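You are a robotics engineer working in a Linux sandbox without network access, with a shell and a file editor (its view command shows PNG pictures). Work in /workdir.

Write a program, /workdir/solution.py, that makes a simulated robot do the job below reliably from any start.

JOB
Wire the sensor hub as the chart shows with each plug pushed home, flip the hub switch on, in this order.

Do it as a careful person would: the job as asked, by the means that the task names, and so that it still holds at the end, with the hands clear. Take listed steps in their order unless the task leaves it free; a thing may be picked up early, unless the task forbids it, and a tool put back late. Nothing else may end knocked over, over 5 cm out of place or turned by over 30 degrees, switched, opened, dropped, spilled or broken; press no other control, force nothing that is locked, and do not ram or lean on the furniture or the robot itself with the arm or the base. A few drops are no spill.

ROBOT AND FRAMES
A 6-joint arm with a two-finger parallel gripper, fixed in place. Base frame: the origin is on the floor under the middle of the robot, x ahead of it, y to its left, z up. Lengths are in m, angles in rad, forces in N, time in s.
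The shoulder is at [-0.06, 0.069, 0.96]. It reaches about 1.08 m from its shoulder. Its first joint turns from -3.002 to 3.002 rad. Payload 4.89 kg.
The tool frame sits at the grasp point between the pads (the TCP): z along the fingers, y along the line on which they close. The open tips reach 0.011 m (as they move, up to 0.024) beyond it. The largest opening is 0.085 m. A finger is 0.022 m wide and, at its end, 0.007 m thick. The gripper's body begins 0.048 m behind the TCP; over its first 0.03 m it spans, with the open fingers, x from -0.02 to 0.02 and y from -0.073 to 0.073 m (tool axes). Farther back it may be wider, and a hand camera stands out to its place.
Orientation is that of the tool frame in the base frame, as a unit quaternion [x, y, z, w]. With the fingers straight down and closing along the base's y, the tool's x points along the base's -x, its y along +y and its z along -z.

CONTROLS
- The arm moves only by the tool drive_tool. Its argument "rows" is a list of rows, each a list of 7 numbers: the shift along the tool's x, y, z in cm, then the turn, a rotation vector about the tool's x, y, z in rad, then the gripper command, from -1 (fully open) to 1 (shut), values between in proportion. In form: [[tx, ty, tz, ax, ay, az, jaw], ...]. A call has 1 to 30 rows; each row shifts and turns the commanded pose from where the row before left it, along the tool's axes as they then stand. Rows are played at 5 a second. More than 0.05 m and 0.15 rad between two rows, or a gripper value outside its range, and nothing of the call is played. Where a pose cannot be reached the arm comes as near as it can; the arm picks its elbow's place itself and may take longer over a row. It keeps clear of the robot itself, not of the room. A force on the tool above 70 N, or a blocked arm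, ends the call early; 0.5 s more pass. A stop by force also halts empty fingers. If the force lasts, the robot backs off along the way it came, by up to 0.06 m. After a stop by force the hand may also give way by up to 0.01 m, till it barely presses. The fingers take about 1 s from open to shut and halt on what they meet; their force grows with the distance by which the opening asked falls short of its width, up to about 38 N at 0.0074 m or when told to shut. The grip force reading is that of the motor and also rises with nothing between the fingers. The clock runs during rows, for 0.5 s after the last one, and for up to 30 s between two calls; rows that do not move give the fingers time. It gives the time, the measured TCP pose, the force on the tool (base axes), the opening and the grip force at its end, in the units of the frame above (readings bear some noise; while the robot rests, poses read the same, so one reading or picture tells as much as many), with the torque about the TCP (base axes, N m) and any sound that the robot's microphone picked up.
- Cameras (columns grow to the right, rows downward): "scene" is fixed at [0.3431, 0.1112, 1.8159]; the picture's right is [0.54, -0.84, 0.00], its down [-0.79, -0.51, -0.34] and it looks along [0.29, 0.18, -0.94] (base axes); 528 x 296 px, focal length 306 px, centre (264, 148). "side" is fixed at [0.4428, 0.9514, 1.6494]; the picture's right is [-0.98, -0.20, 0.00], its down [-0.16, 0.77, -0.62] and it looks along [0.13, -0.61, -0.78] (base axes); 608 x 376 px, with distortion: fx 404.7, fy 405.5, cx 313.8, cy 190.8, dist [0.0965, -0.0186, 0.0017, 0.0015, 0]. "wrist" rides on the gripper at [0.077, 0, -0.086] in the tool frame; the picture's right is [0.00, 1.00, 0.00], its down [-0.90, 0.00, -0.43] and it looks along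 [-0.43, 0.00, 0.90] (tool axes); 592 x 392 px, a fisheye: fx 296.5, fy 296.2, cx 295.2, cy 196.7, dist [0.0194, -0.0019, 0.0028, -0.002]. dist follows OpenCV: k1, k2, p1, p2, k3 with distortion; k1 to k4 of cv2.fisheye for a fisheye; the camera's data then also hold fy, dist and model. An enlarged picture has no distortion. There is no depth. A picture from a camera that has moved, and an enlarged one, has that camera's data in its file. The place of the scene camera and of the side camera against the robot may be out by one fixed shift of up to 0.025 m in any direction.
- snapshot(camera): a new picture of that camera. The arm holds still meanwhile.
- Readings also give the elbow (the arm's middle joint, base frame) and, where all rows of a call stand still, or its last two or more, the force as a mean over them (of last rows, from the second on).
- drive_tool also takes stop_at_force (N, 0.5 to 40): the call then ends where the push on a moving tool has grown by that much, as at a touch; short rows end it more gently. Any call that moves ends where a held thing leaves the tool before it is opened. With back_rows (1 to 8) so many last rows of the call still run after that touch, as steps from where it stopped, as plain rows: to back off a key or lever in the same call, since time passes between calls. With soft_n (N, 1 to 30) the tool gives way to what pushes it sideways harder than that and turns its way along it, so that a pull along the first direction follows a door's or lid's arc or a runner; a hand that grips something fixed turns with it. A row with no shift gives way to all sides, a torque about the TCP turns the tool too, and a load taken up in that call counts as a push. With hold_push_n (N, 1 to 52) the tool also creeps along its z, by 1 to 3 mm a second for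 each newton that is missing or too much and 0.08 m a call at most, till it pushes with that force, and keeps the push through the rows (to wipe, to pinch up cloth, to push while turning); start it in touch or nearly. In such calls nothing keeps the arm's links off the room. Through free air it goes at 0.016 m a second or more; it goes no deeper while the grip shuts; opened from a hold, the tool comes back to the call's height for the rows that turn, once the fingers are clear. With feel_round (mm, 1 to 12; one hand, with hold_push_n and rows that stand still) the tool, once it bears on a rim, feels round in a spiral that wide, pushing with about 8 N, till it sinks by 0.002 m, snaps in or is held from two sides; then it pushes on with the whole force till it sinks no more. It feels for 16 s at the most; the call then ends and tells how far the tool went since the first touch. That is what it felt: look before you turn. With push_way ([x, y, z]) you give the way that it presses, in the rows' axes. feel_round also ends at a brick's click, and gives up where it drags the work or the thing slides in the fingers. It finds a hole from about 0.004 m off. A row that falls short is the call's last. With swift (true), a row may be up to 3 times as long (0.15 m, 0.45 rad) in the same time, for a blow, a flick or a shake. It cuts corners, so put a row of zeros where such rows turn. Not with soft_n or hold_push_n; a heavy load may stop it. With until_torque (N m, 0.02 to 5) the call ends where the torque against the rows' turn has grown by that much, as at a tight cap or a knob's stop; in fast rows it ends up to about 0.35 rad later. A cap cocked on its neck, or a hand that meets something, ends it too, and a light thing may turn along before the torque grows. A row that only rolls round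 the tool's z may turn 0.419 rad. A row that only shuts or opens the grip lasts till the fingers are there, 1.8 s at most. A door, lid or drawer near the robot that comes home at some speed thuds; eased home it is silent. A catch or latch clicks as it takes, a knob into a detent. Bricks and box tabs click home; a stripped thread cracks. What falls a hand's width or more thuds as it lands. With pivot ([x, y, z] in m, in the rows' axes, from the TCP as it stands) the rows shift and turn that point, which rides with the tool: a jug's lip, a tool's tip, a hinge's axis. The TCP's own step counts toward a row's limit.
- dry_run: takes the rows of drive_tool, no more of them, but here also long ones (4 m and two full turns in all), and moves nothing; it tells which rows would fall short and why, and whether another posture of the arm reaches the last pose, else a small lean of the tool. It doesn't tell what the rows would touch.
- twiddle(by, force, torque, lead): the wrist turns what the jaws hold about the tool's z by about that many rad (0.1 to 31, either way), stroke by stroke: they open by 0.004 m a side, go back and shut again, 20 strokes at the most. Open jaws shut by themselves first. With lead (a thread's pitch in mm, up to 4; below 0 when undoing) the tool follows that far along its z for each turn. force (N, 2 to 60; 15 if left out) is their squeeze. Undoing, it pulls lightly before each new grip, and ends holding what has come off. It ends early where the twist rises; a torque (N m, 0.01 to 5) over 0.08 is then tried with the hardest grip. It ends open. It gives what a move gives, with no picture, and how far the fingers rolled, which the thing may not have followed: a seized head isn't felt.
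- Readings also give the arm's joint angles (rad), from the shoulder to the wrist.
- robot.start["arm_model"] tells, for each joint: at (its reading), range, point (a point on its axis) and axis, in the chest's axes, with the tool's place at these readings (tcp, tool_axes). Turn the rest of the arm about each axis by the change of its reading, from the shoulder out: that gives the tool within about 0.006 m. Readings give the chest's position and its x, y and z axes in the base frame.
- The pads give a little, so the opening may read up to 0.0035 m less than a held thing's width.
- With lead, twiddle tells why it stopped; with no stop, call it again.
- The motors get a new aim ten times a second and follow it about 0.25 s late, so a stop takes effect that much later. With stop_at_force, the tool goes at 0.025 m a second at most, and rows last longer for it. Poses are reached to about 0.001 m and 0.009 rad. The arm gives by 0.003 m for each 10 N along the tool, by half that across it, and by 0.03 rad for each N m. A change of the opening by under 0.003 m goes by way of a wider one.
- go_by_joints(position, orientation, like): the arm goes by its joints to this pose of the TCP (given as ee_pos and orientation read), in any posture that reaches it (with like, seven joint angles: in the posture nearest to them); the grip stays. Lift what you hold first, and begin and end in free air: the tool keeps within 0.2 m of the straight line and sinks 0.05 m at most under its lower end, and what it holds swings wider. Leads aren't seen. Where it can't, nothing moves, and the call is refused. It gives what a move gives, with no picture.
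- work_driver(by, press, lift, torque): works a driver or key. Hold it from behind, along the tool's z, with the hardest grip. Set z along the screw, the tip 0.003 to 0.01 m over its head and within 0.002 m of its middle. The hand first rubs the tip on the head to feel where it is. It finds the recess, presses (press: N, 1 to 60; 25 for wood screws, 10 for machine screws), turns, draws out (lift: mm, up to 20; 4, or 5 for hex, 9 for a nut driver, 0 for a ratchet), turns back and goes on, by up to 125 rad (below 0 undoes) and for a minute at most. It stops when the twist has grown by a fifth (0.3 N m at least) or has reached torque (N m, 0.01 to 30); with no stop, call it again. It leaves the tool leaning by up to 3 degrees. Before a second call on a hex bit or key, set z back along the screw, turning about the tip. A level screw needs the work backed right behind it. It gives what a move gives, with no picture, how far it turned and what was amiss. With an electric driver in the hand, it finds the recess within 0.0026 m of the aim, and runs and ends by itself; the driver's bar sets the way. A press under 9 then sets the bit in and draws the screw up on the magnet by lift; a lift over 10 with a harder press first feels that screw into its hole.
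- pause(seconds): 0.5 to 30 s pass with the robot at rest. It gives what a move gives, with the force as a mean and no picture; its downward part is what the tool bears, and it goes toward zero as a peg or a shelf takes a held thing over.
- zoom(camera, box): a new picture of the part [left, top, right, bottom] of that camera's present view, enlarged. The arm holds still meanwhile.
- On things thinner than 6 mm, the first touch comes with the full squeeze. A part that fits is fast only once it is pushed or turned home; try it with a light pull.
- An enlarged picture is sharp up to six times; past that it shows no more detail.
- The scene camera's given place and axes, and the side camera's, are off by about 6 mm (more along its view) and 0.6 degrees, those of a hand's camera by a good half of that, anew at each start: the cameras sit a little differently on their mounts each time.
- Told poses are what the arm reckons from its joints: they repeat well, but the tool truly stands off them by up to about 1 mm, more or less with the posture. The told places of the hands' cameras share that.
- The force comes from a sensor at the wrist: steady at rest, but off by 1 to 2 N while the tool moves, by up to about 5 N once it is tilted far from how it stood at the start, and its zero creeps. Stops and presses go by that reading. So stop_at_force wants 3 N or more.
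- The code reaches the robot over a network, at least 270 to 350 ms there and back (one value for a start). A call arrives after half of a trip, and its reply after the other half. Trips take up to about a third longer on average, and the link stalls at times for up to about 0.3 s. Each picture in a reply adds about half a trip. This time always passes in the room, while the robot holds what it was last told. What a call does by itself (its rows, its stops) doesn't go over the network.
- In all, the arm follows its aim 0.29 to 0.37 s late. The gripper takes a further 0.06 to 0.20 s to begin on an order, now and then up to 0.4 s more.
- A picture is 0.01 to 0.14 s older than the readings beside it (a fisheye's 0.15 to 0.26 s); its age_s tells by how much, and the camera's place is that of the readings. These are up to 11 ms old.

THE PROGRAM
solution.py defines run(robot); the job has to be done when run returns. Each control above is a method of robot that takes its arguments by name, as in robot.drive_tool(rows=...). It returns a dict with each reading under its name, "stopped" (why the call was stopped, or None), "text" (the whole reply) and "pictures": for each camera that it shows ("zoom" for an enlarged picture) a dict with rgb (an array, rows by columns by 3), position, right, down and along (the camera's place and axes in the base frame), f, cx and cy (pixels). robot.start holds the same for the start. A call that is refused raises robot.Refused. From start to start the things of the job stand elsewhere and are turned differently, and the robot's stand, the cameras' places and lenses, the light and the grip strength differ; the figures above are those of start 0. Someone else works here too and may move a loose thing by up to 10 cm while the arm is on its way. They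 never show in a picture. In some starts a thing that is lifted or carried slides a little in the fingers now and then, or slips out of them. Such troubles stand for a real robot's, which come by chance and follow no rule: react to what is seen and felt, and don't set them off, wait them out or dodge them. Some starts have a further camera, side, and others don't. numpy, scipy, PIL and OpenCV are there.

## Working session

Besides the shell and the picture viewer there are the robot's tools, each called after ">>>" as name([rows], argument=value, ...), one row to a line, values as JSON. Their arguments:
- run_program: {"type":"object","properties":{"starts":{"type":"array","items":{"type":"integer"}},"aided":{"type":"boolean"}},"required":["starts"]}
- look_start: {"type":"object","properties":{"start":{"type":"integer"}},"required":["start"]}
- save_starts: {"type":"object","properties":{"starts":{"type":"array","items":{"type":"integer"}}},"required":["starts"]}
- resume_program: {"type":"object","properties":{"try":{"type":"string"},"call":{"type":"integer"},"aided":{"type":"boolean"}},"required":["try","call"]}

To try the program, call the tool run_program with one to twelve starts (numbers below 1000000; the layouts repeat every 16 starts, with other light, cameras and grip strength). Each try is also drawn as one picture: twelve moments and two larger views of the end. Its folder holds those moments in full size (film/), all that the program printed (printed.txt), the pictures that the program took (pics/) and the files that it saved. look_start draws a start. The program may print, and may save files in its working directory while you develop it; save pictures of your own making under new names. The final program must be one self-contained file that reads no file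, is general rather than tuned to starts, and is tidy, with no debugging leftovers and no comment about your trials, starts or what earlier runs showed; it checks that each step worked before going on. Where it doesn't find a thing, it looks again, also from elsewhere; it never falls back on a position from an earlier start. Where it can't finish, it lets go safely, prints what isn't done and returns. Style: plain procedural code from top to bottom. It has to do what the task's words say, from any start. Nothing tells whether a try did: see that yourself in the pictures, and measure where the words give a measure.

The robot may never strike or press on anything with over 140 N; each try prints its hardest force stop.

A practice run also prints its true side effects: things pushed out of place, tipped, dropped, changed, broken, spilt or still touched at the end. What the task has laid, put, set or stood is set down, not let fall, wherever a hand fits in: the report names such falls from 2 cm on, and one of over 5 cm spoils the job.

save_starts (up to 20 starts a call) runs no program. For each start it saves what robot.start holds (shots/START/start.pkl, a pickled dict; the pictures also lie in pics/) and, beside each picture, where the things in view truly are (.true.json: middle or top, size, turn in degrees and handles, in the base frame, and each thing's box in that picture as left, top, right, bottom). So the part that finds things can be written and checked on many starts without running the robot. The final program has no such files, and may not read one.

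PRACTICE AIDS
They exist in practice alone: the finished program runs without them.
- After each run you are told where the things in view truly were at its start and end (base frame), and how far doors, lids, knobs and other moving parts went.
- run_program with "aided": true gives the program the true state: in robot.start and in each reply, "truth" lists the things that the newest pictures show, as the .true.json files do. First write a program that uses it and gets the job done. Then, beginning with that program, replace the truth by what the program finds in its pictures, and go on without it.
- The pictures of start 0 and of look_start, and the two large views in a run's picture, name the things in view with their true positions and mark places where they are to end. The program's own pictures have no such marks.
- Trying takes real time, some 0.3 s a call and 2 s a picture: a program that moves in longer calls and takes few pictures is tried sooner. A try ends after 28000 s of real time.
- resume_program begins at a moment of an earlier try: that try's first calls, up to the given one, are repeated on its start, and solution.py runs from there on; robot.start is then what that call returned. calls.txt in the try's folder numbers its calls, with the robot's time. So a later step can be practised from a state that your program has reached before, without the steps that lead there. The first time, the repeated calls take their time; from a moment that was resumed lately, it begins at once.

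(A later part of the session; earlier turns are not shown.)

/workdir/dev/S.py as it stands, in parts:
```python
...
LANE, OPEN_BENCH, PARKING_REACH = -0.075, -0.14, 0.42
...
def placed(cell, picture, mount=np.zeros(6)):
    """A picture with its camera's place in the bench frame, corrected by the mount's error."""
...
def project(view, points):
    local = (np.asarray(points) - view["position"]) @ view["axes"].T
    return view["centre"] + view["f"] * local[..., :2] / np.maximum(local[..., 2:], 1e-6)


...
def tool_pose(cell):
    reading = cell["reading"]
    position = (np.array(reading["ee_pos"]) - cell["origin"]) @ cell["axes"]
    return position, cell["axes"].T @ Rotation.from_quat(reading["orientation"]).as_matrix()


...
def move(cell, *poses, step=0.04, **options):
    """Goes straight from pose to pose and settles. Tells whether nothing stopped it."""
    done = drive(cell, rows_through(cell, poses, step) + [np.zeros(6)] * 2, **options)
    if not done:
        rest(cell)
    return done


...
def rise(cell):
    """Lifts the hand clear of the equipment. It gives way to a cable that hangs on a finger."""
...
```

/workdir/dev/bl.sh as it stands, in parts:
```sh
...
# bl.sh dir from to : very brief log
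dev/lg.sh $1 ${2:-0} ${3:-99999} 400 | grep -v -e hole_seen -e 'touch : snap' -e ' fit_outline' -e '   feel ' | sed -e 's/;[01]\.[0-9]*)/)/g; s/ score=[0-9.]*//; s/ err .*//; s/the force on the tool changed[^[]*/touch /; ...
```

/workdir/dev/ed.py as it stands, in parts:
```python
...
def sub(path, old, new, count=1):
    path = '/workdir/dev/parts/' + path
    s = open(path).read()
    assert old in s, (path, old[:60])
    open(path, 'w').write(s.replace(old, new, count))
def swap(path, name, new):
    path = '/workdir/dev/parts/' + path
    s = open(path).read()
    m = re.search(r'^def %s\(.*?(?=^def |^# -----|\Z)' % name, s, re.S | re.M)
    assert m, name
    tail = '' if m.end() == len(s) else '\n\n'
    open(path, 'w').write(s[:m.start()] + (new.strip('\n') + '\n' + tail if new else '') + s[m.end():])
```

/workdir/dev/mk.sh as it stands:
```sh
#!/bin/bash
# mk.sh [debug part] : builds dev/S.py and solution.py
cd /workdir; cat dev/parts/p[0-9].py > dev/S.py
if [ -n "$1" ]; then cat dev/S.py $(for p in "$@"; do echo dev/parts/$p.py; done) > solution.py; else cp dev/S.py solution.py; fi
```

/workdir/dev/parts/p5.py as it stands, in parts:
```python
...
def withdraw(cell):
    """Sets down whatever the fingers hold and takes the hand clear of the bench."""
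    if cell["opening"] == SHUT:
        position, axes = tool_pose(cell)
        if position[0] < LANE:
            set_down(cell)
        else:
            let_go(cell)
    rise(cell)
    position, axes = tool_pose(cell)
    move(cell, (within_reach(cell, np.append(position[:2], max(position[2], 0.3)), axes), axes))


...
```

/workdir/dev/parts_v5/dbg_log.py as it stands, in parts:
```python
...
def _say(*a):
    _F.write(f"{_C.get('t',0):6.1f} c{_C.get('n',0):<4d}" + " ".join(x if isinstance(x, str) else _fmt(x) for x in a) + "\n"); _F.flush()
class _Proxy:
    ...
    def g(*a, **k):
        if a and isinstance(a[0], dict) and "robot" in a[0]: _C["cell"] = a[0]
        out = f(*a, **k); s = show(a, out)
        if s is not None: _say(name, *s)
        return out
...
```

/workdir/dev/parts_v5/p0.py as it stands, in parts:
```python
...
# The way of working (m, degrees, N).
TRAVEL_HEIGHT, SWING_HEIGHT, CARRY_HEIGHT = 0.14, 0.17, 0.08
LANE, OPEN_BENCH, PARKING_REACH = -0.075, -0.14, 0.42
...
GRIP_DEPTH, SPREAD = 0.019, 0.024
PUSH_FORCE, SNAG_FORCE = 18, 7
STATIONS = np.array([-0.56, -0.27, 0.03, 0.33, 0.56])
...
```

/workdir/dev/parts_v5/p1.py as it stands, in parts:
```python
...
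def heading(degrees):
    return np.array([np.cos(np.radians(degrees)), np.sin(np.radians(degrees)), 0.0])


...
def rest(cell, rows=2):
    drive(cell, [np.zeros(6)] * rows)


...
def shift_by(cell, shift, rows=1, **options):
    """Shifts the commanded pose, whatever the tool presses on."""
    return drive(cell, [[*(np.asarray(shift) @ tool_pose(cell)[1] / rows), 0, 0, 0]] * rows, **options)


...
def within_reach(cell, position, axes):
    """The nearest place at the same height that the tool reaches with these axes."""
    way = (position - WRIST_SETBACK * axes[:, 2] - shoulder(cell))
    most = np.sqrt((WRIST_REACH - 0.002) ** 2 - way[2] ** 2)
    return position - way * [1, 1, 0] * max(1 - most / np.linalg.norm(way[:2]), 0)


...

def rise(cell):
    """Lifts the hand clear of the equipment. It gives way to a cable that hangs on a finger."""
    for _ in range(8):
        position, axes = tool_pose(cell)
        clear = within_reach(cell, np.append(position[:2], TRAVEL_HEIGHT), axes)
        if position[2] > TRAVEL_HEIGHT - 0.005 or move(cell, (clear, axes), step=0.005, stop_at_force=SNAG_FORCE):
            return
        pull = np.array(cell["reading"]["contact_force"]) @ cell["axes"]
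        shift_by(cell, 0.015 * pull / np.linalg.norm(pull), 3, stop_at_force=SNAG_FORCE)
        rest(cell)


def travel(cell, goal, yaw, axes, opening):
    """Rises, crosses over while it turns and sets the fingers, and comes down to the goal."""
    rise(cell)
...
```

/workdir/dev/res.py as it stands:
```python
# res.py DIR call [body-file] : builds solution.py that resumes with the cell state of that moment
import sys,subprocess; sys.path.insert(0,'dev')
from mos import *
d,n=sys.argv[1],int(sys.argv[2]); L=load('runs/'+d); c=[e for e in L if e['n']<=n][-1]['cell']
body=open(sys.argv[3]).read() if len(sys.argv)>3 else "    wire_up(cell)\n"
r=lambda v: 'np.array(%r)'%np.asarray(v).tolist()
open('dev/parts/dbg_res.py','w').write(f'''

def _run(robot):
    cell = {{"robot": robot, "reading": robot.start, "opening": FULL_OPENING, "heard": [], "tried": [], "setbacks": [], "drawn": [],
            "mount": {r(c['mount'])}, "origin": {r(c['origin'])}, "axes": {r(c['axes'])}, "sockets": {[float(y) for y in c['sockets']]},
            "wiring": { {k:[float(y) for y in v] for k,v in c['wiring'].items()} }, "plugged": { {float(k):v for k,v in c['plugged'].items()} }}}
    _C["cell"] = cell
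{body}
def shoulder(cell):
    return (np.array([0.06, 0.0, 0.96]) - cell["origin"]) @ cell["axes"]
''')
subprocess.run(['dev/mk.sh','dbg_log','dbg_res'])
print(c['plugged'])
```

View /workdir/dev/g.png

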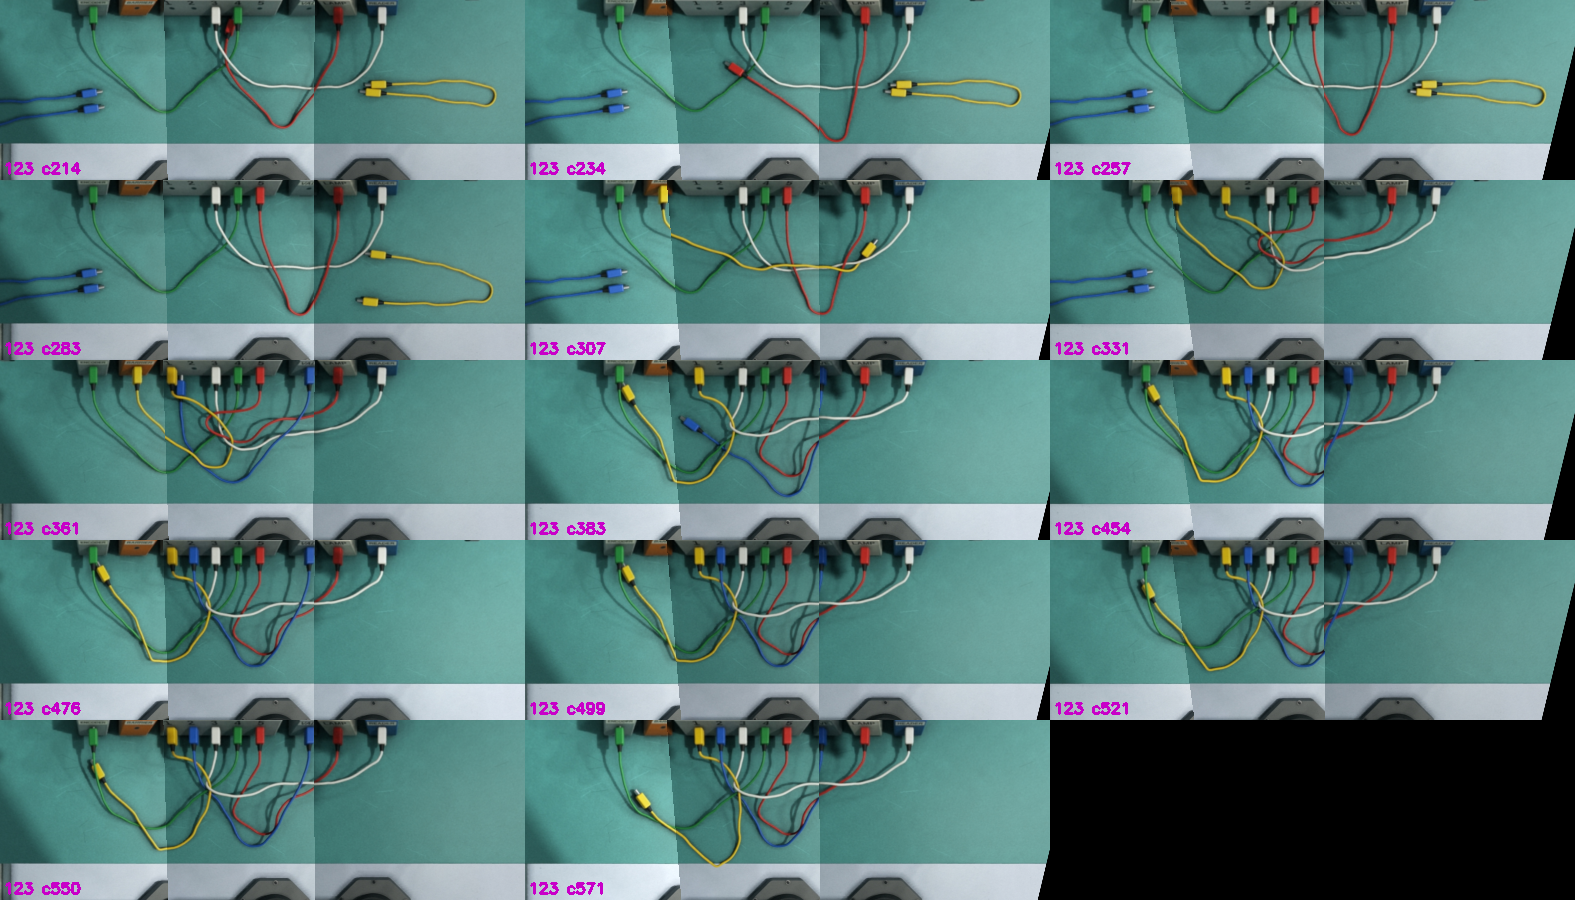

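```bash
cd /workdir; awk '$1>945 && $1<976' runs/019_start123/log.txt | cut -c1-200; cat > dev/body2.txt <<'E'
    def shots(k):
        from PIL import Image
        ims = [robot.r.snapshot(camera="wrist")["pictures"]["wrist"]["rgb"]]
        for name in ("scene", "side"):
            if name in robot.start["pictures"] or name == "scene":
                try:
                    v = placed(cell, robot.r.snapshot(camera=name)["pictures"][name])
                except Exception as e:
                    continue
                c = project(v, tool_pose(cell)[0] - 0.04 * Z).astype(int)
                box = [int(max(c[0] - 55, 0)), int(max(c[1] - 45, 0)), int(c[0] + 55), int(c[1] + 45)]
                ims.append(robot.r.zoom(camera=name, box=box)["pictures"]["zoom"]["rgb"])
        Image.fromarray(np.hstack([cv2.resize(i, (int(i.shape[1] * 392 / i.shape[0]), 392)) for i in ims])).save(f"shot{k}.png")
    cell["opening"] = 0.0125
    shots(0)
    rise(cell)
    shots(1)
    p, a = tool_pose(cell)
    move(cell, (p + 0.06 * Z, a), step=0.005, stop_at_force=7)
    shots(2)
    move(cell, (p + 0.14 * Z, a), step=0.005, stop_at_force=7)
    shots(3)
E
python3 dev/res.py 019_start123 376 dev/body2.txt >/dev/null
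```

```text
 949.7 c369       stop_at_force | None [-93.6 137.3 24.5] F 0 1 2 w 24.5
 952.8 c371 take True {yaw=6.0 point=[-93.4 138.0 2.0] cost=5.7 ready=False way=0} tilt 0 w 3.7
 957.5 c372       stop_at_force | None [-162.4 138.1 46.8] F 2 1 0 w 3.7
 959.7 c373       stop_at_force | None [-162.9 137.8 27.4] F 2 1 1 w 3.7
 963.7 c375       stop_at_force | None [-163.3 137.5 67.3] F 1 0 -0 w 12.2
 965.0 c376 lay_out [-163.3 137.5 67.1]
 969.4 c377       stop_at_force | None [-161.7 138.2 139.9] F 5 2 -3 w 12.9
 972.4 c378        | None heard: pop [-101.7 346.2 286.9] F -0 0 0 w 84.7
```

>>> resume_program(try="019_start123", call=376, aided=true)

```text
start 123: the program ran to its end; ended at 983 s after 17 calls; force stops 0; side effects: yellow patch is still touched; picture: runs/020_start123/film.png
truly, at the start (base frame, m): green lead middle [0.754, 0.114, 0.743]; green plug middle [0.719, 0.244, 0.747], turned 105.0 degrees; green plug middle [0.757, 0.254, 0.747], turned 101.0 degrees; yellow lead middle [0.589, -0.068, 0.743]; yellow plug middle [0.61, 0.069, 0.748], turned 75.0 degrees; yellow plug middle [0.648, 0.057, 0.747], turned 75.0 degrees; blue lead middle [0.612, 0.583, 0.743]; blue plug middle [0.612, 0.446, 0.747], turned 99.0 degrees; blue plug middle [0.651, 0.452, 0.747], turned 106.0 degrees; red lead middle [0.722, 0.474, 0.743]; red plug middle [0.702, 0.337, 0.747], turned 97.0 degrees; red plug middle [0.742, 0.337, 0.747], turned 88.0 degrees; white lead middle [0.608, 0.164, 0.743]; white plug middle [0.572, 0.283, 0.747], turned 119.0 degrees; white plug middle [0.612, 0.282, 0.747], turned 44.0 degrees; hub switch middle [0.84, 0.185, 0.823], turned to 0.0 degrees (shut 0.0, open 90.0)
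truly, at the end (base frame, m): green lead middle [0.664, 0.357, 0.759]; green plug middle [0.775, 0.5, 0.78], turned 84.0 degrees; green plug middle [0.775, 0.21, 0.78], turned 21.0 degrees; yellow lead middle [0.678, 0.316, 0.822]; yellow plug middle [0.773, 0.417, 0.783], turned 175.0 degrees; yellow plug middle [0.775, 0.33, 0.78], turned 94.0 degrees; blue lead middle [0.629, 0.175, 0.76]; blue plug middle [0.775, 0.08, 0.78], turned 94.0 degrees; blue plug middle [0.691, 0.352, 0.747], turned 150.0 degrees; red lead middle [0.701, 0.158, 0.788]; red plug middle [0.775, 0.001, 0.78], turned 123.0 degrees; red plug middle [0.775, 0.17, 0.78], turned 98.0 degrees; white lead middle [0.691, 0.114, 0.79]; white plug middle [0.775, 0.25, 0.78], turned 42.0 degrees; white plug middle [0.774, -0.079, 0.78], turned 72.0 degrees; hub switch middle [0.84, 0.185, 0.823], turned to 0.0 degrees (shut 0.0, open 90.0)
truly, parts that move: hub switch turns from 0 (shut) to 90 (open) degrees: 0 at the start, 0 to 0 on the way, 0 at the end
plugged 9 setbacks [] t 981.4
```

```bash
cd /workdir; cut -c1-200 runs/020_start123/log.txt; python3 -c "
from PIL import Image
ims=[Image.open(f'runs/020_start123/shot{k}.png') for k in range(4)]
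W=max(i.width for i in ims); o=Image.new('RGB',(W,392*4))
for k,i in enumerate(ims): o.paste(i,(0,392*k))
o.resize((W*3//4,392*3)).save('dev/g.png')"
```

```text
 971.3 c1         stop_at_force | None [-162.0 138.2 140.0] F 5 2 -3 w 12.9
 975.1 c2         stop_at_force | stopped in row 5: the force on the tool changed by as much as was asked; the commanded pos [-160.3 138.5 152.1] F 7 3 -4 w 13.3
 980.0 c4         stop_at_force | stopped in row 4: the force on the tool changed by as much as was asked; the commanded pos [-158.7 139.1 158.6] F 8 4 -6 w 13.3
```

View /workdir/dev/g.png

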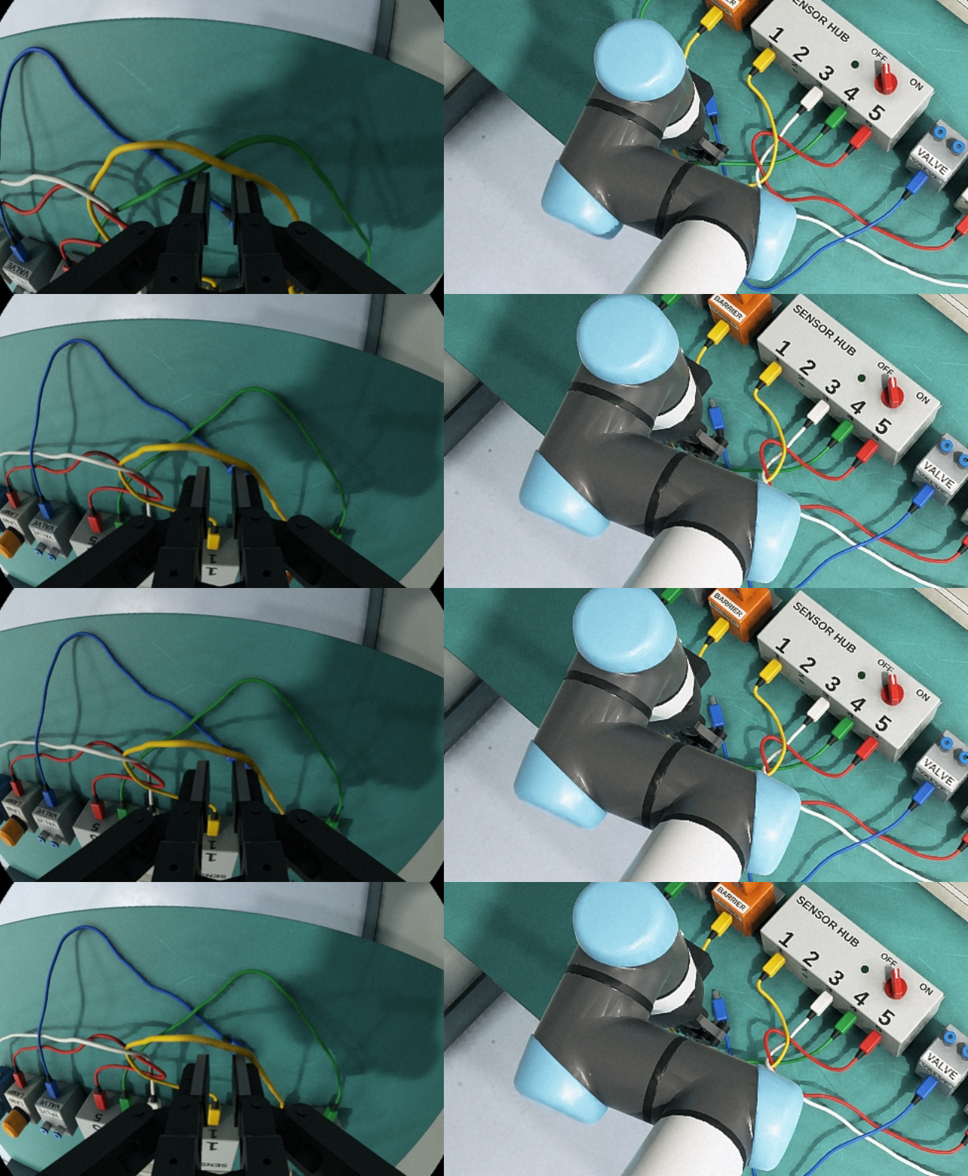

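```bash
cd /workdir; python3 - <<'E'
import sys; sys.path.insert(0,'/workdir/dev')
from ed import *
swap('p1.py','rise','''
def rise(cell):
    """Lifts the hand clear of the equipment. If a cable hangs on a finger, it gives that slack and goes up higher."""
    height = TRAVEL_HEIGHT
    for _ in range(8):
        position, axes = tool_pose(cell)
        clear = within_reach(cell, np.append(position[:2], height), axes)
        if position[2] > height - 0.005 or move(cell, (clear, axes), step=0.005, stop_at_force=HOOK_FORCE):
            return
        x, y, _ = np.array(cell["reading"]["contact_force"]) @ cell["axes"]
        shift_by(cell, 0.03 * heading(np.degrees(np.arctan2(y, x))) - 0.01 * Z, 6, stop_at_force=SNAG_FORCE)
        rest(cell)
        height = CLEAR_HEIGHT
''')
sub('p0.py','TRAVEL_HEIGHT, SWING_HEIGHT, CARRY_HEIGHT = 0.14, 0.17, 0.08','CARRY_HEIGHT, TRAVEL_HEIGHT, SWING_HEIGHT, CLEAR_HEIGHT = 0.08, 0.14, 0.17, 0.30')
sub('p0.py','PUSH_FORCE, SNAG_FORCE = 18, 7','PUSH_FORCE, SNAG_FORCE, HOOK_FORCE = 18, 7, 4')
sub('p5.py','max(position[2], 0.3)','max(position[2], CLEAR_HEIGHT)')
s=open('/workdir/dev/body2.txt').read()
s=s[:s.index('    cell["opening"] = 0.0125')]+'''    cell["opening"] = 0.0125
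    rise(cell)
    shots(0)
'''
open('/workdir/dev/body2.txt','w').write(s)
E
python3 dev/res.py 019_start123 376 dev/body2.txt >/dev/null
```

```text
(no output)
```

>>> resume_program(try="019_start123", call=376, aided=true)

```text
start 123: the program ran to its end; ended at 985 s after 9 calls; force stops 0; side effects: none; picture: runs/021_start123/film.png
truly, at the start (base frame, m): green lead middle [0.754, 0.114, 0.743]; green plug middle [0.719, 0.244, 0.747], turned 105.0 degrees; green plug middle [0.757, 0.254, 0.747], turned 101.0 degrees; yellow lead middle [0.589, -0.068, 0.743]; yellow plug middle [0.61, 0.069, 0.748], turned 75.0 degrees; yellow plug middle [0.648, 0.057, 0.747], turned 75.0 degrees; blue lead middle [0.612, 0.583, 0.743]; blue plug middle [0.612, 0.446, 0.747], turned 99.0 degrees; blue plug middle [0.651, 0.452, 0.747], turned 106.0 degrees; red lead middle [0.722, 0.474, 0.743]; red plug middle [0.702, 0.337, 0.747], turned 97.0 degrees; red plug middle [0.742, 0.337, 0.747], turned 88.0 degrees; white lead middle [0.608, 0.164, 0.743]; white plug middle [0.572, 0.283, 0.747], turned 119.0 degrees; white plug middle [0.612, 0.282, 0.747], turned 44.0 degrees; hub switch middle [0.84, 0.185, 0.823], turned to 0.0 degrees (shut 0.0, open 90.0)
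truly, at the end (base frame, m): green lead middle [0.664, 0.357, 0.758]; green plug middle [0.775, 0.5, 0.78], turned 85.0 degrees; green plug middle [0.775, 0.21, 0.78], turned 21.0 degrees; yellow lead middle [0.675, 0.309, 0.764]; yellow plug middle [0.775, 0.419, 0.78], turned 172.0 degrees; yellow plug middle [0.775, 0.33, 0.78], turned 91.0 degrees; blue lead middle [0.627, 0.174, 0.753]; blue plug middle [0.775, 0.08, 0.78], turned 97.0 degrees; blue plug middle [0.691, 0.352, 0.747], turned -177.0 degrees; red lead middle [0.699, 0.156, 0.771]; red plug middle [0.775, 0.001, 0.78], turned 124.0 degrees; red plug middle [0.775, 0.17, 0.78], turned 97.0 degrees; white lead middle [0.684, 0.108, 0.766]; white plug middle [0.775, 0.25, 0.78], turned 39.0 degrees; white plug middle [0.774, -0.079, 0.78], turned 72.0 degrees; hub switch middle [0.84, 0.185, 0.823], turned to 0.0 degrees (shut 0.0, open 90.0)
truly, parts that move: hub switch turns from 0 (shut) to 90 (open) degrees: 0 at the start, 0 to 0 on the way, 0 at the end
plugged 9 setbacks [] t 983.5
```

```bash
cd /workdir; cut -c1-200 runs/021_start123/log.txt | sed 's/the force on the tool changed[^[]*//'; cp runs/021_start123/shot0.png dev/g.png
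```

```text
 968.9 c1         stop_at_force | stopped in row 15: [-161.7 137.7 128.2] F 2 0 -1 w 12.9
 972.4 c3         stop_at_force | None [-133.4 144.5 117.9] F 0 0 0 w 12.9
 980.7 c5         stop_at_force | None [-133.5 144.2 265.9] F -0 1 0 w 12.9
 983.5 c6         stop_at_force | None [-133.5 144.0 300.2] F 0 1 0 w 12.9
```

```bash
cd /workdir; python3 - <<'E'
import sys; sys.path.insert(0,'/workdir/dev')
from ed import *
sub('p1.py','''        shift_by(cell, 0.03 * heading(np.degrees(np.arctan2(y, x))) - 0.01 * Z, 6, stop_at_force=SNAG_FORCE)
''','''        slack = 0.03 * heading(np.degrees(np.arctan2(y, x))) - 0.01 * Z
        slack[0] = min(slack[0], max(LANE - position[0], 0))
        shift_by(cell, slack, 6, stop_at_force=SNAG_FORCE)
''')
E
cat >> dev/parts/dbg_log.py <<'E'
_rise = rise
def rise(cell):
    n = _C.get("n", 0); _rise(cell)
    if _C.get("n", 0) - n > 2: _say("HOOKED", _C["n"] - n, tool_pose(cell)[0])
E
dev/mk.sh dbg_log; python3 dev/lint.py; cp -r dev/parts dev/parts_v6
```

```text
unused top []
1411 lines
```

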